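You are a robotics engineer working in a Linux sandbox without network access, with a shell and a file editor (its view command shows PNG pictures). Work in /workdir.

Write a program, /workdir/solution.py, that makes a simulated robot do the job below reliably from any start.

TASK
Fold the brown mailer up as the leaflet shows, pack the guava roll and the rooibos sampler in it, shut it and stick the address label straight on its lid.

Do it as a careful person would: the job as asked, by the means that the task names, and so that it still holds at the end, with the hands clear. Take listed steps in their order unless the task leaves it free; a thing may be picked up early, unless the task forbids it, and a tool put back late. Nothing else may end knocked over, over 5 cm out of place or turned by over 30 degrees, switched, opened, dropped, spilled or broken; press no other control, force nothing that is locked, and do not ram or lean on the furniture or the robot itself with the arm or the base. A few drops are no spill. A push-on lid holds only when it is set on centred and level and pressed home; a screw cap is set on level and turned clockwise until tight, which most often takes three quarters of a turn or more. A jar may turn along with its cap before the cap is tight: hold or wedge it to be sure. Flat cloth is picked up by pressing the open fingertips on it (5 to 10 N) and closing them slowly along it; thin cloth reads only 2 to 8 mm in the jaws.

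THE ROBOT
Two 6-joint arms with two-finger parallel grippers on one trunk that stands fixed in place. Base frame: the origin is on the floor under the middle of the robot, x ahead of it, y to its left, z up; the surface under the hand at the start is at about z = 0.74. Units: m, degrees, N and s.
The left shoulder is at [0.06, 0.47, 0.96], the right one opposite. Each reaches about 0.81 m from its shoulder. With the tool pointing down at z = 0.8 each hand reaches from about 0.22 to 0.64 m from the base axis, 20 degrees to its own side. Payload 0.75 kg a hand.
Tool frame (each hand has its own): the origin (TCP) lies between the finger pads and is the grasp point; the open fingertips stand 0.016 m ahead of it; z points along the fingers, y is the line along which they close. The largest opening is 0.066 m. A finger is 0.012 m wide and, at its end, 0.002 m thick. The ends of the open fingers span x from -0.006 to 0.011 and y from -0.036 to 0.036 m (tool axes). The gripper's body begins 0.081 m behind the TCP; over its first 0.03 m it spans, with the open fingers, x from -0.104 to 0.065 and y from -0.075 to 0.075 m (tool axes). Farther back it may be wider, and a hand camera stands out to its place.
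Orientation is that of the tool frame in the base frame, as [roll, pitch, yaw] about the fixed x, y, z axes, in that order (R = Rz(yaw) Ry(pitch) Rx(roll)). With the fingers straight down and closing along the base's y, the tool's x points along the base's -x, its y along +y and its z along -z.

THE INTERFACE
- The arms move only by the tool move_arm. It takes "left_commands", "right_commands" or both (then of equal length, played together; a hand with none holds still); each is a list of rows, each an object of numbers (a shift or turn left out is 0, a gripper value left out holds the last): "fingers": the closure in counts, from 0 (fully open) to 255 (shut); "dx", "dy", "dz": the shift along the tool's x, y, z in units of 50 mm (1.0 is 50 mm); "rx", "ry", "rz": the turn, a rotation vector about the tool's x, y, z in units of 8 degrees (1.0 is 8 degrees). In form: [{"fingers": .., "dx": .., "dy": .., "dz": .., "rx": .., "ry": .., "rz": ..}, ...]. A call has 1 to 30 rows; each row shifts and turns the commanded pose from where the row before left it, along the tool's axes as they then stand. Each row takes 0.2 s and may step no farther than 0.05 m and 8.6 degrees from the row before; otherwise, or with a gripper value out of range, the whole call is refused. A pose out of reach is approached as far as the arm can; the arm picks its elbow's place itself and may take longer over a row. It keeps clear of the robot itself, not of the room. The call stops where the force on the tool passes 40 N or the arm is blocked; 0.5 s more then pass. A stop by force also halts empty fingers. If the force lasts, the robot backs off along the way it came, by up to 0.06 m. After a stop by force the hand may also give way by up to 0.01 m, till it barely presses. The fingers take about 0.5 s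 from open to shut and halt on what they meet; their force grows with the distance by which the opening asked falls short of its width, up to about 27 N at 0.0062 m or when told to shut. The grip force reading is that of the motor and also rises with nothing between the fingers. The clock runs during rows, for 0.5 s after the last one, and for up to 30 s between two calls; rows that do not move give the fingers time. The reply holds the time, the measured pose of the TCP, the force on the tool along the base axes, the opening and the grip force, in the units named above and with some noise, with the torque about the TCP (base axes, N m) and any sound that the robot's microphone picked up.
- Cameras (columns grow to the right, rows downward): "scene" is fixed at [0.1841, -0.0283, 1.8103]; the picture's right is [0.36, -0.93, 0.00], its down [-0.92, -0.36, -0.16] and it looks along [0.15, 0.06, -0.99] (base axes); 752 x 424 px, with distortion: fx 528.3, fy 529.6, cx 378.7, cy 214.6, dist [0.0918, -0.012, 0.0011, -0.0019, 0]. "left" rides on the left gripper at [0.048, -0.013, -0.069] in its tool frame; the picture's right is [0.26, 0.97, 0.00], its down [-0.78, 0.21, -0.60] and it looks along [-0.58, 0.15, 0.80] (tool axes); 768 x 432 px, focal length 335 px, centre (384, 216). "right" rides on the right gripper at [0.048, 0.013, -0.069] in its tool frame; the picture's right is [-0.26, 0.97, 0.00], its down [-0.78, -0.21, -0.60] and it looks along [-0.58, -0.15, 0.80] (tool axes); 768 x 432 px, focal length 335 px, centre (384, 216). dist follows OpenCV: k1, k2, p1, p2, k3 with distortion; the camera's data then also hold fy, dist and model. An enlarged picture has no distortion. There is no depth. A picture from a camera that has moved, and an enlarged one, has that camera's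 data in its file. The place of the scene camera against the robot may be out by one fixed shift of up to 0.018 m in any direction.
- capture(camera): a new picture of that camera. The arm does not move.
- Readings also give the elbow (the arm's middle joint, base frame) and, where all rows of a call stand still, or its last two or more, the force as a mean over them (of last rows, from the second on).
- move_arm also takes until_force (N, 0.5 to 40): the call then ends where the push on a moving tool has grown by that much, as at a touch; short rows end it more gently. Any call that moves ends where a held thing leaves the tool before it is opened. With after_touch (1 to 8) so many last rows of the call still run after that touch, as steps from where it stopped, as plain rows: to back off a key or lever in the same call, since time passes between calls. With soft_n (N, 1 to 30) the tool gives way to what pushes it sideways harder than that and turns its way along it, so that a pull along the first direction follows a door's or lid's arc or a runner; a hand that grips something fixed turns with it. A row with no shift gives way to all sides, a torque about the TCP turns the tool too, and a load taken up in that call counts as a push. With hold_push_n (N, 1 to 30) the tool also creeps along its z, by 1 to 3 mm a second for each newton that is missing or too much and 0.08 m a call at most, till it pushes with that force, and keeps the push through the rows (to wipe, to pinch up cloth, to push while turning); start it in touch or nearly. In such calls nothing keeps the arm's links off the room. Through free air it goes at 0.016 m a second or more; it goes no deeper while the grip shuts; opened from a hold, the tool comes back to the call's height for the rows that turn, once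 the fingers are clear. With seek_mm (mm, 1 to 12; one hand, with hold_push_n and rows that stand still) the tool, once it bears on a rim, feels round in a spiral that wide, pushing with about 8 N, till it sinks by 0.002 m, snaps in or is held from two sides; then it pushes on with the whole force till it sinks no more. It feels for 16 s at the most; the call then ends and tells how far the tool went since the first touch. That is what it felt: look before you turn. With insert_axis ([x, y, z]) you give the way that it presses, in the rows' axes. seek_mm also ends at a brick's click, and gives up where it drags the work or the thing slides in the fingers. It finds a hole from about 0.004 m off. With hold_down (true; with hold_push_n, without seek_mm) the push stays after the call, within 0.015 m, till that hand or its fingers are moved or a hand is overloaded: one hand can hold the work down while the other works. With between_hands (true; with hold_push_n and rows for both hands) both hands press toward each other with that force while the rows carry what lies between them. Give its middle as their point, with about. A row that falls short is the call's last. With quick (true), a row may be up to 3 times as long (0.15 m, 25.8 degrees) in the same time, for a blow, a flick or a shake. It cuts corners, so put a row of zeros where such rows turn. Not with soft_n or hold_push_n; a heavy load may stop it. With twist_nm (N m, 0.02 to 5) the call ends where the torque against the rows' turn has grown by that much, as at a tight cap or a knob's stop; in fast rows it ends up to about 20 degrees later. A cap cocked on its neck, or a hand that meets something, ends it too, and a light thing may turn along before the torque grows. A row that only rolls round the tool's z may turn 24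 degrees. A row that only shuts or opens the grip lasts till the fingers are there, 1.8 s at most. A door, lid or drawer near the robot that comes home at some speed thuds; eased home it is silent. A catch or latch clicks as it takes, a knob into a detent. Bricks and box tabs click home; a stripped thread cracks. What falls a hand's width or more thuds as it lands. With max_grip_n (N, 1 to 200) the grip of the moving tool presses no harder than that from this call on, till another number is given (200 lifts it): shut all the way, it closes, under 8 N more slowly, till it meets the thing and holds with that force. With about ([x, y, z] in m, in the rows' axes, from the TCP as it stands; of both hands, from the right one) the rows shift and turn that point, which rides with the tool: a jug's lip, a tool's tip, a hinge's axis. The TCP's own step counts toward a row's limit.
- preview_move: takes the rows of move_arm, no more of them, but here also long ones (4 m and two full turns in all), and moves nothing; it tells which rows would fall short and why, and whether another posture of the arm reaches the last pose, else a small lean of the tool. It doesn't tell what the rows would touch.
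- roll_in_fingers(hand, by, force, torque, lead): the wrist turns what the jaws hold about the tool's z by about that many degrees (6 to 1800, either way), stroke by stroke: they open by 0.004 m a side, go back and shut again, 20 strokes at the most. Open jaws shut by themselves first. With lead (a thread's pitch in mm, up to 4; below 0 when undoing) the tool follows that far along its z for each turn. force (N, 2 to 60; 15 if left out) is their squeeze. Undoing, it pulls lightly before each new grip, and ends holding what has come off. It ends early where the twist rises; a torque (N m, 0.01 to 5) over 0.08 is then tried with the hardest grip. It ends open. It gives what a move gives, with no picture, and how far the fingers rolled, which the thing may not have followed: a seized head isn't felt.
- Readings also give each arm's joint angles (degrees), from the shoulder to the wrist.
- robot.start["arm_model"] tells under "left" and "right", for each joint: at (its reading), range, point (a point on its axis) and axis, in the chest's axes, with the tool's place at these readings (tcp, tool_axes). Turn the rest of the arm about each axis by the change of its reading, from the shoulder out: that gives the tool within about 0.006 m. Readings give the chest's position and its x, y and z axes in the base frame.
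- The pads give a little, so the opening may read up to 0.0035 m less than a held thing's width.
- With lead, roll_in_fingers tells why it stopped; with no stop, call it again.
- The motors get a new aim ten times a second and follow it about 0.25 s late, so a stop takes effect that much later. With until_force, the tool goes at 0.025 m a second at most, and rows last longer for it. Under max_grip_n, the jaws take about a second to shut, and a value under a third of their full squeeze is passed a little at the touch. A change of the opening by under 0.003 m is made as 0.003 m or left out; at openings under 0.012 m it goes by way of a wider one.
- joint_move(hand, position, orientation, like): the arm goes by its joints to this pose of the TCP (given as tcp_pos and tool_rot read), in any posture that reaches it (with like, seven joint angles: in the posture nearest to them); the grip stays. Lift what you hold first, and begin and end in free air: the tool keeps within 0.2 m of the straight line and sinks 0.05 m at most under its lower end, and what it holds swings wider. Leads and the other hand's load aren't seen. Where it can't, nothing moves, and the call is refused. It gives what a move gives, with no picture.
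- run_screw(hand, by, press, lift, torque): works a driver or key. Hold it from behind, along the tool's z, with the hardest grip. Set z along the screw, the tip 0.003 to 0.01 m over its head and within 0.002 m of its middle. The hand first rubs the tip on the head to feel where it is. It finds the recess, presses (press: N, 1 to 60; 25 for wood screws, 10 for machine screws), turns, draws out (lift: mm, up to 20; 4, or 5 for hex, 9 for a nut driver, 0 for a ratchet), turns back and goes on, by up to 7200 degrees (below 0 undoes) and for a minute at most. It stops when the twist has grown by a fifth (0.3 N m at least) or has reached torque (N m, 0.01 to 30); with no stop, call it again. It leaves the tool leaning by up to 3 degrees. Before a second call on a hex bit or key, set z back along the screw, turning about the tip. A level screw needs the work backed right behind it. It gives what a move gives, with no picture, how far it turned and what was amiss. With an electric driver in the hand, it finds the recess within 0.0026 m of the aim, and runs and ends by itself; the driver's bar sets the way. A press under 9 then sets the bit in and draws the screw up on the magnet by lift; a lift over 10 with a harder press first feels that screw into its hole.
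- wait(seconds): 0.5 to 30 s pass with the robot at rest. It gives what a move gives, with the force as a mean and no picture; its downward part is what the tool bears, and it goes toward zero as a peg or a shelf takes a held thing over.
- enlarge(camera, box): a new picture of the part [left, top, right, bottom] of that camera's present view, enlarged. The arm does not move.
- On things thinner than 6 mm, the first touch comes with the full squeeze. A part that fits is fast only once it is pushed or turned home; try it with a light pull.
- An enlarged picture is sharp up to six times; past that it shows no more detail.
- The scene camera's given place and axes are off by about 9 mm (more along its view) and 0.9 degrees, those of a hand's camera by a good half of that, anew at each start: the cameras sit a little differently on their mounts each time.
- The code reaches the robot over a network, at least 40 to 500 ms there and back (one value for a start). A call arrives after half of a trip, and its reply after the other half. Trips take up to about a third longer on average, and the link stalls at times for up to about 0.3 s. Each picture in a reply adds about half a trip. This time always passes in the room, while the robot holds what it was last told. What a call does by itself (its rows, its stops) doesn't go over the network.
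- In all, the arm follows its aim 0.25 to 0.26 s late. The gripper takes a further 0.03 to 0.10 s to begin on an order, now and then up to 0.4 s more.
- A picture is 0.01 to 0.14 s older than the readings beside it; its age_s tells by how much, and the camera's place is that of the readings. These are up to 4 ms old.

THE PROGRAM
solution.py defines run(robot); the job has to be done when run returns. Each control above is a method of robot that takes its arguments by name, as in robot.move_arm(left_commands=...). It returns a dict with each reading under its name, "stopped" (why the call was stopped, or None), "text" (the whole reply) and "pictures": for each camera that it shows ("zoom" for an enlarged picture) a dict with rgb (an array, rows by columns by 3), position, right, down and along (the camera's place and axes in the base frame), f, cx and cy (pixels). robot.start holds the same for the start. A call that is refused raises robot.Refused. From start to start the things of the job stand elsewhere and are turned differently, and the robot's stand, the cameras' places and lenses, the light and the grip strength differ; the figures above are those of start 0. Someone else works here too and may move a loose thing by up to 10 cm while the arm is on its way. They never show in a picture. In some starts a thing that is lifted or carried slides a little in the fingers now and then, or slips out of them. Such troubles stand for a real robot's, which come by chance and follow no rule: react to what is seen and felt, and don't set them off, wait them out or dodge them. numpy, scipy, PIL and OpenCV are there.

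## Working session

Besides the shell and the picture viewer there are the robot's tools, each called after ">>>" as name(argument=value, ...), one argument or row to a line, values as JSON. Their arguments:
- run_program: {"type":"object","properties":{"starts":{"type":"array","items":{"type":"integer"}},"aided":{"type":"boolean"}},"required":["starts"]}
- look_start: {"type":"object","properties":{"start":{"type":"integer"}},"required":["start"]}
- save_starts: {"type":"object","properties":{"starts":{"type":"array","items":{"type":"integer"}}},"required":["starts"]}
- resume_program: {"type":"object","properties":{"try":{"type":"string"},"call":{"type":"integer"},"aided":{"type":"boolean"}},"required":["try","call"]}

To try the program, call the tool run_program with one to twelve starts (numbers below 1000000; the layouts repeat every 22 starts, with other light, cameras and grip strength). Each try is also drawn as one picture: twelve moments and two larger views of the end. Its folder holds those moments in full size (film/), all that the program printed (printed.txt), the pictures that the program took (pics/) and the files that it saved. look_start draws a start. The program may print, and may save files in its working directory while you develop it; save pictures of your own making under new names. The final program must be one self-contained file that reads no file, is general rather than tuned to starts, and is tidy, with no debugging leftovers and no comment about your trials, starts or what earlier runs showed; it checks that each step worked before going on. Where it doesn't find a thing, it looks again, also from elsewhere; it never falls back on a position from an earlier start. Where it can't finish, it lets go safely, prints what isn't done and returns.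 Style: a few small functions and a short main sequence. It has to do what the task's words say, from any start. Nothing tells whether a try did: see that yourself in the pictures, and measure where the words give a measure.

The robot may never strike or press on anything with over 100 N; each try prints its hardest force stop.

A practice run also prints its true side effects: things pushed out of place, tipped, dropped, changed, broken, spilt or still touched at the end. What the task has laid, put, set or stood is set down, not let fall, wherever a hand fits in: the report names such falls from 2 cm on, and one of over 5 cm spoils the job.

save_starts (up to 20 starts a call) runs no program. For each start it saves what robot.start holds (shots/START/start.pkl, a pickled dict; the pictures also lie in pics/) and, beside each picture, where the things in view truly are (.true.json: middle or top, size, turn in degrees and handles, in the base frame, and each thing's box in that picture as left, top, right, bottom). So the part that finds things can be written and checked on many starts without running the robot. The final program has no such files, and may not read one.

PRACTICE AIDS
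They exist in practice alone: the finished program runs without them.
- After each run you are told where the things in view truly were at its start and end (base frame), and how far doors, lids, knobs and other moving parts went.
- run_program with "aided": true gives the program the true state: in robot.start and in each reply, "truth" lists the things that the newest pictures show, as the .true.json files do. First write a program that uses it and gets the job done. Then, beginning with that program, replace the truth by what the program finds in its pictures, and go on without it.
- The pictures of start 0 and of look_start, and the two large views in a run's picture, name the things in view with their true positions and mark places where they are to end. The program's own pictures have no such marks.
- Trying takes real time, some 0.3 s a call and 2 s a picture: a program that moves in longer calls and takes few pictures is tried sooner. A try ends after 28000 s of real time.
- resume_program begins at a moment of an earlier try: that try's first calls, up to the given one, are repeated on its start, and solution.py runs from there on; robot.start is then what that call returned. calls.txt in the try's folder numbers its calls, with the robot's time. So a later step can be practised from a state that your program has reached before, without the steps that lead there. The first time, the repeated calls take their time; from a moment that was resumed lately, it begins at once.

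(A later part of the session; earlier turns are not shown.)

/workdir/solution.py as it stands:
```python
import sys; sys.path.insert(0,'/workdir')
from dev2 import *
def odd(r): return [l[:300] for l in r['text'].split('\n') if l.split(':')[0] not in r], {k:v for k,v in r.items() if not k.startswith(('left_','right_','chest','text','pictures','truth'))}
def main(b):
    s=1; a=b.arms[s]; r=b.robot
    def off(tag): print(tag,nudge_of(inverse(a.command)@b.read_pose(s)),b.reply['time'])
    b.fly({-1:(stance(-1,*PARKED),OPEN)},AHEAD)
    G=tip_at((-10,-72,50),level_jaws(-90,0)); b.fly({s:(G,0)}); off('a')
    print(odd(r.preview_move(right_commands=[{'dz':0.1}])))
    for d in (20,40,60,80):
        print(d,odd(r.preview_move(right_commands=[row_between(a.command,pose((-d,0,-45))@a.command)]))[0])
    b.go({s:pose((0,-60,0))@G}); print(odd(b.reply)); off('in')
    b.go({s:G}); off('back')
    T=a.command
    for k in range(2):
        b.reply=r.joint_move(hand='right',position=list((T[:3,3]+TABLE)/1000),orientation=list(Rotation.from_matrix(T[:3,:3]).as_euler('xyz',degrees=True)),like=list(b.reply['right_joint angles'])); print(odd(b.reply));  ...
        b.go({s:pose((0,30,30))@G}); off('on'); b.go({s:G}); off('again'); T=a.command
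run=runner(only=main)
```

```bash
cd /workdir && cat src/a_geometry.py src/b_arms.py src/c_mailer.py
```

```text
"""Fold the mailer, pack it, shut it and label it.

Lengths are millimetres, angles degrees, poses 4x4 matrices. The world frame is the robot's
base frame raised to the table top. The mailer's frame has its origin under the middle of its
floor, with u to its right, v toward its lid and w up.
"""
from contextlib import suppress
from copy import copy
from itertools import product

import cv2
import numpy as np
from scipy.ndimage import map_coordinates
from scipy.optimize import least_squares
from scipy.spatial.transform import Rotation

TABLE = np.array([0.0, 0.0, 740.0])
X, Y, Z = np.eye(3)
LEFT, RIGHT = -1, 1
FRONT, BACK = -1, 1
SIDES = LEFT, RIGHT
TIP = np.array([4.2, 0.0, 15.5])  # the end of the shut fingers, in the tool's frame


class Trouble(Exception):
    """A step did not go as planned."""


class Slip(Trouble):
    """Something has left the fingers."""


# ---------------------------------------------------------------- geometry

def vec(*parts):
    return np.array(parts, float)


def unit(v):
    return np.asarray(v, float) / np.linalg.norm(v)


def sin(degrees):
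    return np.sin(np.radians(degrees))


def cos(degrees):
    return np.cos(np.radians(degrees))


def wrap(degrees, period=360):
    return (degrees + period / 2) % period - period / 2


def spin(rotation_vector):
    return cv2.Rodrigues(np.radians(np.asarray(rotation_vector, float)))[0]


def spin_of(R):
    return Rotation.from_matrix(R).as_rotvec(degrees=True)


def pose(p=(0, 0, 0), R=np.eye(3)):
    T = np.eye(4)
    T[:3, :3], T[:3, 3] = R, p
    return T


def flat_pose(x, y, yaw):
    return pose((x, y, 0), spin(Z * yaw))


def nudge(x):
    """The pose given by a shift and a rotation vector."""
    return pose(x[:3], spin(x[3:6]))


def nudge_of(T):
    return np.r_[T[:3, 3], spin_of(T[:3, :3])]


def yaw_of(T):
    return np.degrees(np.arctan2(T[1, 0], T[0, 0]))


def inverse(T):
    return pose(-T[:3, :3].T @ T[:3, 3], T[:3, :3].T)


def carry(T, points):
    return np.asarray(points, float) @ T[:3, :3].T + T[:3, 3]


def turned_about(pivot, rotation_vector):
    return pose(pivot, spin(rotation_vector)) @ pose(-pivot)


def moved(T, waypoint):
    """A waypoint is a pose of the TCP, or such a pose and the gap between the fingers."""
    return (T @ waypoint[0], waypoint[1]) if isinstance(waypoint, tuple) else T @ waypoint


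def apart(A, B):
    """How far two poses differ, a degree counting as two millimetres."""
    return np.linalg.norm(nudge_of(inverse(A) @ B) * np.repeat([1, 2], 3))


def between(A, B, share):
    turn = spin_of(A[:3, :3].T @ B[:3, :3])
    return pose(A[:3, 3] + share * (B[:3, 3] - A[:3, 3]), A[:3, :3] @ spin(share * turn))


def steps_between(A, B, stride, swing):
    far = np.linalg.norm(B[:3, 3] - A[:3, 3]) / stride
    round_ = np.linalg.norm(spin_of(A[:3, :3].T @ B[:3, :3])) / swing
    return int(max(1, np.ceil(far), np.ceil(round_)))


def tool_axes(pointing, camera_side):
    z = unit(pointing)
    y = unit(np.cross(z, camera_side))
    return np.stack([np.cross(y, z), y, z], 1)


def heading(azimuth):
    return vec(cos(azimuth), sin(azimuth), 0)


def level_jaws(azimuth, tilt):
    """Fingers leaning from straight down toward the azimuth, side by side, camera below."""
    return tool_axes(heading(azimuth) * sin(tilt) - Z * cos(tilt), -heading(azimuth) * cos(tilt) - Z * sin(tilt))


def stacked_jaws(azimuth, tilt, camera_side):
    """Fingers leaning toward the azimuth, one ahead of the other."""
    pointing = heading(azimuth) * sin(tilt) - Z * cos(tilt)
    across = heading(azimuth + 90)
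    return tool_axes(pointing, across * np.sign(across @ camera_side))


def tip_at(point, R, gap=0, finger=Z):
    """TCP pose with a fingertip at the point: of jaws open by gap, the one on the side `finger`."""
    tip = TIP + Y * gap / 2 * np.sign(R[:, 1] @ finger)
    return pose(np.asarray(point, float) - R @ tip, R)
# ---------------------------------------------------------------- arms

OPEN = 66.0
BODY_FRONT = 190  # x of the edge of the plate that the arms stand on
JOINT_RANGE = np.array([[-173, -102, 20, -173, -103, -173], [173, 68, 176, 173, 124, 173]])
STIFFNESS = vec(160, 250, 350, 68, 50, 10) * 1000 * np.pi / 180  # N mm a degree


class Arm:
    """Kinematics of one arm, and how its true pose differs from its readings."""

    def __init__(self, side):
        self.side = side
        self.name = "left" if side == LEFT else "right"
        self.shoulder = vec(60, -470 * side, 220)
        self.joint_errors = np.zeros((3, 6))
        self.base = np.eye(4)
        self.mount = self.told_mount = self.tip_rays = None
        self.command = self.goal = None
        self.sense = np.zeros(6)
        self.gap = OPEN

    def chain(self, q):
        """A point on each joint, the joints' axes, and the TCP's pose."""
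        R = spin(Z * self.side * q[0])
        axes = [Z * self.side, R[:, 1], R[:, 1]]
        R = R @ spin(Y * q[1])
        elbow = self.shoulder + R @ vec(59.55, 0, 300)
        R = R @ spin(Y * (q[2] - 90)) @ spin(X * self.side * q[3])
        wrist = elbow + R[:, 0] * 300
        axes += [R[:, 0] * self.side, R[:, 1]]
        R = R @ spin(Y * q[4]) @ spin(X * self.side * q[5])
        axes.append(R[:, 0] * self.side)
        tcp = pose(wrist + R[:, 0] * 199.7, R @ spin(Y * 90))
        return np.array([self.shoulder] * 2 + [elbow] * 2 + [wrist] * 2), np.array(axes), tcp

    def solve(self, T):
        """Joint angles, elbow up, for a pose of the TCP."""
        upper, crank = np.hypot(300, 59.55), np.arctan2(59.55, 300)
        w = T[:3, 3] - T[:3, 2] * 199.7 - self.shoulder
        span = min(np.linalg.norm(w), upper + 299.9)
        azimuth, rise = np.arctan2(w[1], w[0]), np.arcsin(w[2] / span)
        first = rise + np.arccos((upper ** 2 + span ** 2 - 300 ** 2) / (2 * upper * span))
        second = rise - np.arccos((300 ** 2 + span ** 2 - upper ** 2) / (600 * span))
        out = heading(np.degrees(azimuth))
        forearm, across = out * np.cos(second) + Z * np.sin(second), np.cross(Z, out)
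        z, y = T[:3, 2], T[:3, 1]
        bend_axis = unit(np.cross(forearm, z))
        q = np.degrees([azimuth, np.pi / 2 - first - crank, first - second + crank,
                        np.arctan2(z @ across, -z @ np.cross(forearm, across)), np.arccos(z @ forearm),
                        np.arctan2(np.cross(bend_axis, y) @ z, bend_axis @ y)])
        return q * [self.side, 1, 1, self.side, 1, self.side]

    def reading_errors(self, q):
        return np.sum(self.joint_errors * [np.ones(6), sin(2 * q), cos(2 * q)], 0)

    def readings_at(self, T):
        q = self.solve(inverse(self.base) @ T)
        return q - self.reading_errors(q - self.joint_errors[0])

    def joints_for(self, T):
        """The readings at which the TCP truly has this pose; at arm's length the hand leans back to get there."""
        tip = carry(T, TIP)
        axis = unit(np.cross(self.shoulder + 200 * Z - tip, T[:3, 2]))
        for lean in np.arange(0, 25, 0.2):
            q = self.readings_at(turned_about(tip, axis * lean) @ T)
            if q[1] < 65 and q[2] > 37:
                break
        if np.any(q < JOINT_RANGE[0]) or np.any(q > JOINT_RANGE[1]):
            raise Trouble(f"a pose is out of the {self.name} arm's reach")
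        return q

    def true_pose(self, q):
        return self.base @ self.chain(q + self.reading_errors(q))[2]

    def weight_torques(self, q):
        points, axes, tcp = self.chain(q)
        shoulder, elbow, wrist = points[::2]
        masses = [(0.79, (shoulder + elbow) / 2), (0.32, elbow + 0.35 * (wrist - elbow)),
                  (0.41, elbow + 0.83 * (wrist - elbow)), (0.115, wrist + 47 * tcp[:3, 2]),
                  (0.6, wrist + 110 * tcp[:3, 2] - 25 * tcp[:3, 0])]
        return [sum(np.cross(c - points[j], -Z * 0.00981 * m) @ axes[j] for m, c in masses[j - 1:]) for j in (1, 3)]

    def command_for(self, q, before, push):
        """The pose to command so that, despite friction and sag, the joints get to q and exert the push."""
        self.sense = np.clip(self.sense + (q - before) / 0.15, -1, 1)
        lead = np.zeros(6)
        if push is not None:
            points, axes, tcp = self.chain(q)
            lead = np.cross(axes, tcp[:3, 3] + 15 * tcp[:3, 2] - points) @ push / STIFFNESS
            self.sense = vec(0, np.sign(lead[1]), 0, 0, 0, 0)
        shoulder, roll = self.weight_torques(q)
        lead += vec(0, 0.72 - 0.18 * shoulder, -0.23 * (self.side == RIGHT), 1.5 * roll, 0, 0)
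        lead += vec(0.18, 0.47 + 0.095 * shoulder, 0.47, 0.2, 0.28, 0.2) * self.sense
        return self.chain(q + lead)[2]


def row_between(A, B):
    step = inverse(A) @ B
    values = np.r_[step[:3, 3] / 50, spin_of(step[:3, :3]) / 8]
    return dict(zip(("dx", "dy", "dz", "rx", "ry", "rz"), map(float, values)))


def counts(gap):
    return int(round(np.clip(255 * (1 - gap / OPEN), 0, 255)))


class Rig:
    """Both arms, moved along true poses of their TCPs."""

    def __init__(self, robot):
        self.robot = robot
        self.reply = robot.start
        self.clicks = 0
        self.arms = {side: Arm(side) for side in (LEFT, RIGHT)}
        for side in self.arms:
            self.rebase(side)

    def read(self, side, what):
        return np.array(self.reply[f"{self.arms[side].name}_{what}"])

    def read_pose(self, side):
        R = Rotation.from_euler("xyz", self.read(side, "tool_rot"), degrees=True).as_matrix()
        return pose(self.read(side, "tcp_pos") * 1000 - TABLE, R)

    def joints(self, side):
        return self.read(side, "joint angles")[[0, 1, 3, 4, 5, 6]]

    def where(self, side):
        arm, q = self.arms[side], self.joints(side)
        return pose(self.read_pose(side)[:3, 3] - arm.chain(q)[2][:3, 3]) @ arm.true_pose(q)

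    def opening(self, side):
        return 1000 * float(self.read(side, "opening"))

    def rebase(self, side):
        self.arms[side].command, self.arms[side].goal = self.read_pose(side), self.where(side)

    def track(self, ways, stride, swing):
        """Cuts each hand's waypoints (pose, or pose and gap) into equally many short steps."""
        tracks = {side: [(self.arms[side].goal, self.arms[side].gap)] for side in ways}
        for i in range(max(map(len, ways.values()))):
            legs = {}
            for side, way in ways.items():
                end = way[min(i, len(way) - 1)]
                legs[side] = tracks[side][-1] + (end if isinstance(end, tuple) else (end, tracks[side][-1][1]))
            n = max(steps_between(A, B, stride, swing) for A, _, B, _ in legs.values())
            for side, (A, a, B, b) in legs.items():
                tracks[side] += [(between(A, B, k / n), a + (b - a) * k / n) for k in range(1, n + 1)]
        return tracks

    def move(self, ways, stride=30, swing=7, push=None, rest=0, **options):
        """Moves the hands named in ways through their waypoints; push is a force for each to exert."""
        tracks = self.track(ways, stride, swing)
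        joints = {side: [self.arms[side].joints_for(T) for T, _ in tracks[side]] for side in ways}
        if any(np.abs(np.diff(q, axis=0)).max() > 60 for q in joints.values()):
            raise Trouble("a wrist would have to swing round on the way")
        rows = {side: [] for side in ways}
        for i in range(1, len(next(iter(tracks.values())))):
            aims = {side: self.arms[side].command_for(joints[side][i], joints[side][i - 1], push) for side in ways}
            n = max(steps_between(self.arms[side].command, aims[side], 49, 8.5) for side in ways)
            for side in ways:
                arm = self.arms[side]
                poses = [between(arm.command, aims[side], k / n) for k in range(n + 1)]
                rows[side] += [row_between(A, B) for A, B in zip(poses, poses[1:])]
                rows[side][-n]["fingers"] = counts(tracks[side][i][1])
                arm.command, (arm.goal, arm.gap) = aims[side], tracks[side][i]
        self.play({side: rows[side] + [{}] * rest for side in ways}, **options)

    def swing(self, ends):
        """Takes hands to these poses through free air, with each joint turning evenly."""
        ways = {}
        for side, end in ends.items():
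            arm = self.arms[side]
            T, gap = end if isinstance(end, tuple) else (end, arm.gap)
            ways[side] = arm.joints_for(arm.goal), arm.joints_for(T), gap
        n = int(max(np.max(np.abs(b - a) / [4, 4, 4, 6, 6, 7]) for a, b, _ in ways.values())) + 1
        self.move({side: [(self.arms[side].true_pose(q), gap) for q in np.linspace(a, b, n + 1)[1:]]
                   for side, (a, b, gap) in ways.items()}, stride=60, swing=12)
        for side in ends:
            self.settle(side, 4.5)

    def settle(self, side, tolerance=0):
        """Notes, in free air, how far the hand has come to rest off its goal, so that later moves make up for it."""
        arm = self.arms[side]
        aim = arm.true_pose(arm.joints_for(arm.goal))
        if apart(aim, self.where(side)) > tolerance:
            arm.command = between(aim, self.where(side), 0.7) @ inverse(aim) @ arm.command

    def play(self, rows, **options):
        for k in range(0, len(next(iter(rows.values()))), 30):
            batch = {self.arms[side].name + "_commands": rows[side][k:k + 30] for side in rows}
            self.reply = self.robot.move_arm(**batch, **options)
            self.clicks += "click" in self.reply["text"]
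            if self.reply["stopped"]:
                for side in rows:
                    self.rebase(side)
                raise (Slip if "left the tool" in self.reply["stopped"] else Trouble)(self.reply["stopped"])

    def jaws(self, side, gap, **options):
        self.arms[side].gap = gap
        self.play({side: [{"fingers": counts(gap)}]}, **options)

    def wait(self, seconds):
        self.reply = self.robot.wait(seconds=seconds)
# ---------------------------------------------------------------- the mailer

def mirrored(half):
    return half + [(-u, v) for u, v in half[::-1]]


def mailer_panels():
    """name: (parent, a point on its crease, the way it points when flat, outline when flat)."""
    panels = {
        "floor": (None, (0, 0), (1, 0), mirrored([(93.3, -56.6), (93.3, 56.6)])),
        ("wall", FRONT): ("floor", (0, -56.6), (0, -1),
                          mirrored([(3, -105.9), (8, -108.6), (11, -115.9), (90, -115.9), (90, -56.6)])),
        ("wall", BACK): ("floor", (0, 56.6), (0, 1), mirrored([(90, 56.6), (90, 115.6)])),
        "lid": (("wall", BACK), (0, 115.6), (0, 1), mirrored([(82.3, 115.6), (82.3, 225.1)])),
        "flap": ("lid", (0, 225.1), (0, 1),
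                 mirrored([(77.5, 225.1), (77.5, 256.5), (75.8, 264.8), (71.1, 271.9), (64, 276.6), (55.5, 278.3)])),
    }
    ear = [(90, 60.3), (139, 60.3), (143, 64), (143, 98), (118.5, 112), (90, 113.5)]
    wing = [(82.3, 116.8), (94, 120), (103, 126), (113, 135.5), (122.5, 148.5), (132.3, 165), (132.3, 201.5),
            (82.3, 219)]
    inner = [(159.2, -54), (216.8, -51.3), (216.8, -40), (219.6, -38.5), (219.6, -21), (216.8, -19.5)]
    for s in (LEFT, RIGHT):
        def add(name, parent, outline, end=1):
            points = [(s * u, end * v) for u, v in outline][::s * end]
            panels[name] = (parent, (s * outline[0][0], 0), (s, 0), points)
        for end in (FRONT, BACK):
            add(("ear", s, end), ("wall", end), ear, end)
        add(("wing", s), "lid", wing)
        add(("outer", s), "floor", [(93.3, -58.2), (152.4, -58.2), (152.4, 58.2), (93.3, 58.2)])
        add(("top", s), ("outer", s), [(152.4, -54.2), (159.2, -54.2), (159.2, 54.2), (152.4, 54.2)])
        add(("inner", s), ("top", s), inner + [(u, -v) for u, v in inner[::-1]])
    return panels


PANELS = mailer_panels()
CARD = 2.2


def panel_poses(angles):
    """For each panel, the pose that takes it from the flat blank to where these crease angles put it."""
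    poses = {None: np.eye(4)}
    for name, (parent, crease, way, _) in PANELS.items():
        poses[name] = poses[parent] @ turned_about(vec(*crease, CARD / 2), vec(way[1], -way[0], 0) * angles.get(name, 0))
    return poses


def mailer_solids(angles):
    poses = panel_poses(angles)
    return [(poses[name], np.array(outline), CARD) for name, (_, _, _, outline) in PANELS.items()]


def block(length, width, foot, top):
    outline = vec(length, width) / 2 * [(1, -1), (1, 1), (-1, 1), (-1, -1)]
    return [(pose(Z * foot), outline, top - foot)]


def placed(T, solids):
    """A solid is a prism: its pose, its anticlockwise outline and its thickness."""
    return [(T @ S, outline, thickness) for S, outline, thickness in solids]
```

```bash
cd /workdir && printf "import sys; sys.path.insert(0,'/workdir')\nfrom dev2 import *\nrun=runner()\n" > solution.py && cat src/d_seeing.py src/e_calibration.py
```

```text
# ---------------------------------------------------------------- seeing
# A "looks" function scores colours: about 1 on the thing, -1 on what lies round it, 0 on what may hide it.

def ramp(value, low, high):
    return np.clip((value - low) / (high - low), 0, 1)


def card_looks(r, g, b):
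    brown = ((r - b) / (r + g + b + 30) - 0.06) / 0.09
    pack = np.maximum(ramp(r - g - 1.8 * (g - b), 5, 20), ramp(g - r, -4, 4))
    return np.minimum(brown, 1.5) * np.where(brown > 0, ramp(r, 35, 55) * (1 - pack), ramp(g, 70, 100))


def green_looks(r, g, b):
    green = np.clip(((g - np.maximum(r, b)) / (g + 20) - 0.1) / 0.1, -1, 1.5)
    return green * np.where(green > 0, ramp(g, 20, 40), ramp(g, 70, 100))


def red_looks(r, g, b):
    red = np.clip(((r - g - np.abs(g - b)) / (r + 20) - 0.15) / 0.2, -1, 1.5)
    return red * np.where(red > 0, ramp(r, 30, 50), ramp(g, 70, 100))


def white_looks(r, g, b):
    return (np.minimum(r, b) - 115) / 70


def dark_looks(r, g, b):
    return (95 - (r + g) / 2) / 55


def balance(views):
    """Sets the colour gain of the camera that took these views, by the grey table and the brown card in them."""
    pixels = np.vstack([view.rgb[::6, ::6].reshape(-1, 3) for view in views]) + 1
    pixels = pixels[pixels[:, 1] > 0.4 * np.percentile(pixels[:, 1], 90)]
    tints = np.log(pixels[:, ::2] / pixels[:, 1:2])

    def like(tint):
        return np.abs(tints - tint).max(1) < 0.035

    table = max(tints[::len(tints) // 150 + 1], key=lambda tint: like(tint).sum() * like(tint + (0.27, -0.3)).sum())
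    views[0].gain[:] = vec(158, 168, 163) / np.median(pixels[like(table)], 0)


class View:
    """A picture without distortion, its camera's colour gain, and where that camera stood."""

    def __init__(self, picture, gain):
        self.gain = gain
        self.rgb = cv2.GaussianBlur(np.asarray(picture["rgb"], np.float32), (0, 0), 0.7)
        axes = np.stack([picture[name] for name in ("right", "down", "along")], 1)
        self.pose = pose(np.array(picture["position"]) * 1000 - TABLE, Rotation.from_matrix(axes).as_matrix())
        self.focal, self.centre = picture["f"], vec(picture["cx"], picture["cy"]) - 0.5
        self.scored = {}

    def project(self, points):
        q = carry(inverse(self.pose), points)
        return self.centre + self.focal * q[..., :2] / np.maximum(q[..., 2:], 1)

    def scale(self, points):
        """Pixels to the millimetre at these points."""
        return self.focal / np.maximum(carry(inverse(self.pose), points)[..., 2], 30)

    def scores(self, looks):
        if looks not in self.scored:
            self.scored[looks] = looks(*cv2.split(self.rgb * self.gain))
        return self.scored[looks]

    def sample(self, looks, pixels, order=1):
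        return map_coordinates(self.scores(looks), [pixels[..., 1], pixels[..., 0]], order=order)

    def faces(self, solids):
        return [self.project(carry(T, np.c_[outline, np.full(len(outline), w)]))
                for T, outline, thickness in solids for w in (0, thickness)]

    def cover(self, solids, looks):
        """The area that these solids cover and that looks like them, less that which does not, in mm2."""
        mask = np.zeros(self.rgb.shape[:2], np.uint8)
        for face in self.faces(solids):
            cv2.fillPoly(mask, [np.round(face).astype(np.int32)], 1)
        return np.sum(np.clip(self.scores(looks), -1, 1) * mask) / self.scale(solids[0][0][:3, 3]) ** 2


def inside(points, polygon):
    a, b = polygon, np.roll(polygon, -1, 0)
    x, y = points[:, :1], points[:, 1:]
    crossing = a[:, 0] + (b[:, 0] - a[:, 0]) * (y - a[:, 1]) / (b[:, 1] - a[:, 1] + 1e-9)
    return np.sum(((a[:, 1] > y) != (b[:, 1] > y)) & (x < crossing), 1) % 2 == 1


class Contour:
    """Points along the silhouette of some solids in a view, with their outward normals in the picture."""

    def __init__(self, view, solids, spacing):
        rows = []
        for index, (T, outline, thickness) in enumerate(solids):
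            eye = carry(inverse(T), view.pose[:3, 3])
            for a, b in zip(outline, np.roll(outline, -1, 0)):
                count, along = int(np.linalg.norm(b - a) / spacing + 0.3), unit(b - a)
                out = vec(along[1], -along[0])
                w = thickness * ((eye[2] > 0) != ((eye[:2] - a) @ out > 0))
                rows += [(index, *(a + (b - a) * (k + 0.5) / count), w, *along, 0, *out, 0) for k in range(count)]
        rows = np.array(rows)
        self.index, self.local = rows[:, 0].astype(int), rows[:, 1:4]
        pixels = view.project(self.points(solids))
        along, out = (view.project(self.points(solids, rows[:, k:k + 3])) - pixels for k in (4, 7))
        normals = along[:, ::-1] * [1, -1] / (np.linalg.norm(along, axis=1, keepdims=True) + 1e-9)
        normals *= np.sign(np.sum(normals * out, 1, keepdims=True))
        margin = normals * np.maximum(2, view.scale(self.points(solids)))[:, None]
        faces = view.faces(solids)
        within, near, beyond = (np.any([inside(pixels + k * margin, f) for f in faces], 0) for k in (-1.5, 1, 3))
        keep = within & ~near & ~beyond
        self.index, self.local, self.normals = self.index[keep], self.local[keep], normals[keep]
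        self.view, self.targets, self.found = view, None, None

    def points(self, solids, offset=0):
        poses = np.array([T for T, _, _ in solids])[self.index]
        return np.einsum("nij,nj->ni", poses[:, :3, :3], self.local + offset) + poses[:, :3, 3]

    def snap(self, solids, looks, reach):
        """Finds the picture's edge within reach of each point."""
        points = self.points(solids)
        pixels, reach = self.view.project(points), np.clip(reach * self.view.scale(points), 2.5, 45)[:, None]
        steps = np.arange(-48, 48.1, 0.5)
        profile = self.view.sample(looks, pixels[:, None] + steps[:, None] * self.normals[:, None])
        steps, fall = steps[6:-6], profile[:, 4:-8] - profile[:, 8:-4]
        fitting = (profile[:, :-12] > 0.25) & (profile[:, 12:] < -0.25) & (np.abs(steps) <= reach)
        merit = fall * fitting * (1 - 0.4 * np.abs(steps) / reach)
        peak = np.maximum(fall, 1e-3) ** 2 * (np.abs(steps - steps[merit.argmax(1), None]) <= 2)
        self.targets = pixels + self.normals * (peak @ steps / peak.sum(1) + 0.4)[:, None]
        self.found = merit.max(1, initial=0) > 0.3
        self.slack = reach[:, 0] / 4

    def misses(self, solids):
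        return np.sum((self.view.project(self.points(solids)) - self.targets) * self.normals, 1)


def fit(views, looks, model, doubt, spacing=5, reaches=(14, 10, 6, 4, 2.5, 2)):
    """Fits model(x), some solids, to their silhouettes; doubt tells how far each x may lie from zero.

    Returns x, its covariance and the largest share of a silhouette that was seen where the model puts it.
    """
    x, probes = np.zeros(len(doubt)), 0.01 * np.eye(len(doubt))
    prior = np.diag(1 / np.square(vec(*doubt)))
    for reach in reaches:
        contours = [Contour(view, model(x), spacing) for view in views]
        for contour in contours:
            contour.snap(model(x), looks, reach)
        for _ in range(3):
            solids, nudged = model(x), [model(x + probe) for probe in probes]
            knowledge, pull, seen = prior.copy(), prior @ x, 0
            for contour in contours:
                misses = contour.misses(solids)
                slopes = np.array([contour.misses(other) - misses for other in nudged]) / 0.01
                weights = contour.found / (1 + (misses / contour.slack) ** 2) / contour.slack ** 2 / 4
                knowledge += (slopes * weights) @ slopes.T
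                pull += slopes @ (weights * misses)
                seen = max(seen, np.sum(contour.found & (np.abs(misses) < 3 * contour.slack)) / max(len(misses), 1))
            x -= np.linalg.solve(knowledge, pull)
    return x, np.linalg.inv(knowledge), seen


def refine(views, looks, solids, at):
    """The exact pose of solids that stand about at `at`, and the share of their silhouette that is seen there."""
    x, _, seen = fit(views, looks, lambda x: placed(at @ flat_pose(*x), solids), (20, 20, 8))
    return at @ flat_pose(*x), seen


def search(views, parts, around, span, turns, step):
    """The pose on the table, within span of `around` and turned by one of turns, that suits the views best.

    Each part of the thing is given as its looks and its solids.
    """
    shifts = np.stack(np.meshgrid(*(np.arange(-s, s + 1, step) for s in span), 0), -1).reshape(-1, 1, 3)
    best = -np.inf, around
    for turn in turns:
        turned = around @ flat_pose(0, 0, turn)
        merit = np.zeros(len(shifts))
        for view, (looks, solids) in product(views, parts):
            contour = Contour(view, placed(turned, solids), 2 * step)
            points = contour.points(placed(turned, solids))
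            pixels, out = view.project(points + shifts), contour.normals * step * view.scale(points)[:, None]
            within, beyond = (np.clip(view.sample(looks, pixels + k * out, 0), -0.6, 0.6) for k in (-1, 1))
            merit += np.sum(within - beyond + 2 * np.maximum(np.minimum(within, -beyond), 0), 1)
        if merit.max() > best[0]:
            best = merit.max(), pose(shifts[merit.argmax(), 0]) @ turned
    return best[1]


def fit_mailer(views, near, angles, unknown):
    """The mailer's pose, its creases' angles and the share of it that is seen, from guesses for all but the unknown."""
    def cover(name, angle):
        solids = placed(near, mailer_solids({**angles, name: angle}))
        return sum(view.cover(solids, card_looks) for view in views)

    def model(x):
        return near @ flat_pose(*x[:3]), {name: angle + change for (name, angle), change in zip(angles.items(), x[3:])}

    for name in unknown:
        angles = {**angles, name: max(range(0, 121, 8), key=lambda angle: cover(name, angle))}
    x, _, seen = fit(views, card_looks, lambda x: placed(model(x)[0], mailer_solids(model(x)[1])),
                     [10, 10, 4] + [8] * len(angles))
    return *model(x), seen
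# ---------------------------------------------------------------- calibration

BLANK = mailer_solids({})
FINGERS = [(pose((0, s * 32.5, 15.4), spin(X * (90 + s * lean))), vec((-5.6, -25), (14.7, -25), (9.5, 0), (-1, 0)), 0)
           for s in (-1, 1) for lean in (0, 20)]
ARM_DOUBT = np.r_[1, 0.8, 0.8, 3, 1.2, 2.2, [0.3] * 12, 3, 3, 2.5, 0.35, 0.35, 0.1, 4, 4, 5, 0.45, 0.45, 0.45]


def sight_camera(views, looks, solids, at, doubt, **options):
    """The pose of the camera of these views against solids seen near `at`, its covariance and the share seen."""
    camera = views[0].pose
    x, covariance, seen = fit(views, looks, lambda x: placed(camera @ inverse(camera @ nudge(x)) @ at, solids),
                              np.repeat(doubt, 3), **options)
    return inverse(at) @ camera @ nudge(x), covariance, seen


def fingertip_rays(mount):
    tips = carry(inverse(mount), [TIP - Y * OPEN / 2, TIP + Y * OPEN / 2])
    return np.ravel(tips[:, :2] / tips[:, 2:])


def sight_fingers(views, mount):
    """The directions in which a hand's camera sees its own open fingertips."""
    view = copy(views[0])
    view.rgb, view.pose, view.scored = np.percentile([v.rgb for v in views], 65, axis=0), mount, {}
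    at = search([view], [(dark_looks, FINGERS)], np.eye(4), (16, 16), [0], 1.5)
    return fingertip_rays(sight_camera([view], dark_looks, FINGERS, at, (15, 3), spacing=1, reaches=(4, 3, 2, 1, 0.5))[0])


def sight_blank(view, near, **options):
    """A camera's pose against the flat blank, and the matrix that whitens that pose's error."""
    camera, covariance, _ = sight_camera([view], card_looks, BLANK, near, (12, 4), **options)
    return camera, np.linalg.inv(np.linalg.cholesky(covariance + np.diag(np.repeat([0.25, 0.06], 3) ** 2)))


def adjust(arms, sightings, blanks):
    """Sets the arms' errors so as to explain all sightings; returns the blank's poses and each sighting's misfit.

    A sighting is an arm's side, its joint readings, which of the blank's poses it saw, and what sight_blank gave.
    """
    doubt = np.r_[ARM_DOUBT, ARM_DOUBT, [30, 30, 3] * len(blanks)]

    def explain(x):
        for arm, own in zip(arms.values(), x[:60].reshape(2, 5, 6)):
            arm.joint_errors, arm.base, arm.mount = own[:3], nudge(own[3]), arm.told_mount @ nudge(own[4])
            arm.base = pose(arm.shoulder) @ arm.base @ pose(-arm.shoulder)
        places = [T @ flat_pose(*step) for T, step in zip(blanks, x[60:].reshape(-1, 3))]
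        return places, [weight @ nudge_of(inverse(places[k] @ camera) @ arms[s].true_pose(q) @ arms[s].mount)
                        for s, q, k, camera, weight in sightings]

    def residuals(x):
        views = [r / (1 + r @ r / 20) ** 0.25 for r in explain(x)[1]]
        tips = [(fingertip_rays(arm.mount) - arm.tip_rays) / 0.002 for arm in arms.values() if arm.tip_rays is not None]
        return np.hstack(views + tips + [x / doubt])

    places, misfits = explain(least_squares(residuals, 0 * doubt, x_scale=doubt, ftol=1e-4, method="lm").x)
    return places, np.linalg.norm(misfits, axis=1)
```

```bash
cd /workdir && cat src/f_bench.py
```

```text
# ---------------------------------------------------------------- the bench

def inward(side, azimuth, tilt):
    """Level jaws leaning in from one side of the mailer; a positive azimuth points toward its back."""
    return level_jaws(90 + side * (90 - azimuth), tilt)


def stance(side, u, v, w, azimuth, tilt, roll):
    return tip_at((side * u, v, w), inward(side, azimuth, tilt) @ spin(Z * side * roll))


AHEAD = flat_pose(330, 0, -90)
PARKED = (500, -60, 270, 70, 0, 0)
STANDBY = (255, -20, 160, 10, 10, 0)
LOOKOUTS = [(400, -90, 270, 55, 0, 0), (480, 20, 250, 0, 0, 0), (300, -60, 230, 100, 0, 0), (200, -20, 230, 30, 0, 0)]
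FIRST_SURVEY = [(150, 40, 190, 0, 0, 0), (30, -40, 120, 0, 15, -90), (30, 60, 110, 2, 35, 90),
                (110, 80, 175, 0, 72, 180), (170, -10, 100, 20, 10, 0)]
SECOND_SURVEY = [(170, 120, 110, -15, 20, 0), (90, 130, 130, 0, 0, 68), (110, 120, 170, 0, 68, 170),
                 (50, 10, 140, 60, 35, 180), (60, 30, 90, 10, 10, -80), (200, 40, 70, 5, 25, 0)]


def clearance(points, at, room):
    """How far the points stay out of some rectangles (u, u, v, v) round a mailer at that pose."""
    u, v, _ = carry(inverse(at), points).T
    return min(np.max([u0 - u, u - u1, v0 - v, v - v1], 0).min() for u0, u1, v0, v1 in room)


class Thing:
    """A loose thing: the hand on whose side it lies, its parts (looks, solids) and the turns it may have."""

    def __init__(self, name, side, parts, turns):
        self.name, self.side, self.parts, self.turns = name, side, parts, turns

    def rim(self, at):
        """Points round its footprint."""
        T, outline, _ = self.parts[-1][1][0]
        points = np.linspace(outline, np.roll(outline, 1, 0), 8).reshape(-1, 2)
        return carry(at @ T, np.c_[points, np.zeros(len(points))])


class Bench(Rig):
    """The arms and what is known of the things before them. Poses are in the mailer's frame unless one is given."""

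    def __init__(self, robot):
        super().__init__(robot)
        self.cameras = {name: View(picture, np.ones(3, np.float32)) for name, picture in robot.start["pictures"].items()}
        self.scene = self.cameras["scene"]
        for side, arm in self.arms.items():
            arm.mount = arm.told_mount = inverse(self.read_pose(side)) @ self.cameras[arm.name].pose
        self.box = AHEAD
        self.angles = {}
        self.places = {}
        self.sightings, self.blanks = [], []

    def go(self, ways, frame=None, **options):
        ways = {side: way if isinstance(way, list) else [way] for side, way in ways.items()}
        self.move({side: [self.in_world(end, frame) for end in way] for side, way in ways.items()}, **options)

    def guide(self, ways, **options):
        """Like go, for jaws that are astride something which may lose touch with them."""
        for ends in zip(*ways.values()):
            for _ in range(3):
                with suppress(Slip):
                    self.go(dict(zip(ways, ends)), **options)
                    break

    def fly(self, ends, frame=None):
        self.swing({side: self.in_world(end, frame) for side, end in ends.items()})

    def in_world(self, end, frame):
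        return moved(self.box if frame is None else frame, end)

    def press(self, side, point, R, force, gap=0):
        """Sets the fingertips gently on a point and leaves them pressing there."""
        at, push = tip_at(point, R), force / 2
        self.go({side: [(pose(12 * Z - 35 * R[:, 2]) @ at, gap), pose(9 * Z) @ at]})
        self.settle(side, 3)
        self.go({side: pose(Z) @ at}, stride=3)
        for _ in range(4):
            self.go({side: at}, push=-Z * push)
            lacking = force - self.read(side, "wrist_force")[2]
            if lacking < 3:
                break
            push += lacking

    def lift(self, side, height):
        self.move({side: [pose(Z * height) @ self.arms[side].goal]})

    def expect_grip(self, side, least, most, what):
        if not least < self.opening(side) < most:
            raise Trouble(f"the fingers do not have {what}")

    def stand_by(self, *sides):
        self.fly({side: (stance(side, *STANDBY), OPEN) for side in sides}, flat_pose(*self.box[:2, 3], -90))

    def let_go(self, side):
        """Eases off, frees whatever the hand holds and draws it back along its fingers."""
        arm = self.arms[side]
        self.move({side: [arm.goal]})
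        if arm.gap < self.opening(side) - 1:
            self.jaws(side, min(OPEN, self.opening(side) + 25), max_grip_n=200)
        if carry(arm.goal, TIP)[2] < 150:
            self.move({side: [arm.goal @ pose(-75 * Z)]}, stride=15)
        self.stand_by(side)

    def hand_view(self, side):
        arm = self.arms[side]
        view = View(self.robot.capture(camera=arm.name)["pictures"][arm.name], self.cameras[arm.name].gain)
        view.pose = self.where(side) @ arm.mount
        return view

    def scene_view(self, at, length, width):
        """The scene camera's picture of so much of the table round `at`."""
        corners = self.scene.project(carry(at, vec(length, width, 200) / 2 * list(product((-1, 1), (-1, 1), (0, 1)))))
        size = vec(*self.scene.rgb.shape[1::-1])
        low = np.clip(corners.min(0), 0, size - 60)
        box = [int(edge) for edge in (*low, *np.clip(corners.max(0), low + 60, size))]
        view = View(self.robot.enlarge(camera="scene", box=box)["pictures"]["zoom"], self.scene.gain)
        view.pose = self.scene.pose
        return view

    def spot_blank(self):
        view = self.scene_view(AHEAD @ pose(95 * Y), 720, 560)
        balance([view])
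        at = search([view], [(card_looks, BLANK)], AHEAD, (150, 250), range(-70, 71, 4), 10)
        at, seen = refine([view], card_looks, BLANK, at)
        if seen < 0.15:
            raise Trouble("the mailer is not to be seen")
        return view, at

    def survey(self, stances):
        """Calibrates arms and cameras on the flat blank, by looking at it from several sides."""
        self.fly({side: (stance(side, *PARKED), OPEN) for side in SIDES}, AHEAD)
        _, self.box = self.spot_blank()
        shots = []
        for side in SIDES:
            for numbers in stances:
                self.fly({side: stance(side, *numbers)}, pose(Y * self.box[1, 3] / 3) @ AHEAD)
                shots.append((side, self.hand_view(side), self.arms[side].solve(self.read_pose(side))))
            balance([view for s, view, _ in shots if s == side])
            self.fly({side: stance(side, *PARKED)}, AHEAD)
        view, at = self.spot_blank()
        if apart(at, self.box) > 5:
            raise Trouble("the mailer has been moved")
        self.calibrate(shots)
        self.scene.pose = self.box @ sight_camera([view], card_looks, BLANK, at, (15, 0.8))[0]

    def calibrate(self, shots):
        self.blanks.append(self.box)
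        for rough in (True, False):
            fresh = []
            for side, view, q in shots:
                view.pose, near = self.arms[side].true_pose(q) @ self.arms[side].mount, self.blanks[-1]
                if rough and not self.sightings:
                    near = search([view], [(card_looks, BLANK)], near, (70, 70), range(-9, 10, 3), 7)
                sighting = sight_blank(view, near, reaches=(14, 10, 6, 4, 2) if rough else (5, 3, 2, 1.5))
                fresh.append((side, q, len(self.blanks) - 1, *sighting))
            self.blanks, misfits = adjust(self.arms, self.sightings + fresh, self.blanks)
            for side, arm in self.arms.items():
                arm.tip_rays = sight_fingers([view for s, view, _ in shots if s == side], arm.mount)
                arm.goal = self.where(side)
        if np.percentile(misfits, 85) > 5:
            raise Trouble("the cameras do not agree on the mailer")
        self.sightings += fresh
        self.box = self.blanks[-1]

    def look(self, *unknown):
        """Updates the mailer's pose and the angles of its creases; nothing is assumed of the unknown ones."""
        views = [self.hand_view(side) for side in SIDES] + [self.scene_view(self.box @ pose(50 * Y), 560, 460)]
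        for span, turns in ((24, range(-6, 7, 3)), (140, range(-40, 41, 4))):
            near = search(views, [(card_looks, mailer_solids(self.angles))], self.box, (span, span), turns, 6)
            box, angles, seen = fit_mailer(views, near, self.angles, unknown)
            if seen > 0.5:
                self.box, self.angles = box, angles
                return seen
        raise Trouble("the mailer is not to be made out")

    def spot(self, thing, around, span, *more_views):
        """Tells whether the thing is seen within span of that pose, and notes its place if so."""
        views = [self.hand_view(thing.side), *more_views]
        at, seen = refine(views, *thing.parts[0], search(views, thing.parts, around, span, thing.turns, 6))
        if seen > 0.45:
            self.places[thing] = at
        return seen > 0.45

    def find(self, thing):
        """Looks for a thing all over its hand's side of the table, from one place after another."""
        half = AHEAD @ pose((thing.side * 260, 80, 0))
        for numbers in LOOKOUTS:
            self.fly({thing.side: (stance(thing.side, *numbers), OPEN)}, AHEAD)
            if self.spot(thing, half, (230, 350), self.scene_view(half, 760, 540)):
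                return self.places[thing]
        raise Trouble(f"the {thing.name} is not to be seen")

    def clear_place(self, x, least, most, room):
        """A place for the mailer, at x and a y between the limits, where nothing lies in the room that it needs."""
        rims = np.vstack([thing.rim(at) for thing, at in self.places.items()])

        def merit(y):
            return min(clearance(rims, flat_pose(x, y, -90), room), 20) - abs(y - (least + most) / 2) / 20

        return flat_pose(x, max(range(least, most + 1, 5), key=merit), -90)

    def shove(self, side, point, way, lean):
        """Pushes with shut fingers at a point (in the world) by the vector `way`, the hand leaning ahead of them."""
        ahead, across = unit(way), np.cross(Z, way)
        R = tool_axes(-Z * cos(lean) - ahead * sin(lean), across * (across @ (self.arms[side].shoulder - point)))
        behind, after = (tip_at(point - ahead * gap, R) for gap in (10 + lean / 3, 5 + lean / 5))
        self.swing({side: (pose(110 * Z) @ behind, 0)})
        self.move({side: [pose(20 * Z) @ behind]}, stride=15, rest=1)
        self.settle(side)
        self.move({side: [behind, pose(way) @ after]}, stride=4, rest=1)
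        self.move({side: [pose(way - 10 * ahead) @ after, pose(way - 10 * ahead + 110 * Z) @ after]})
```

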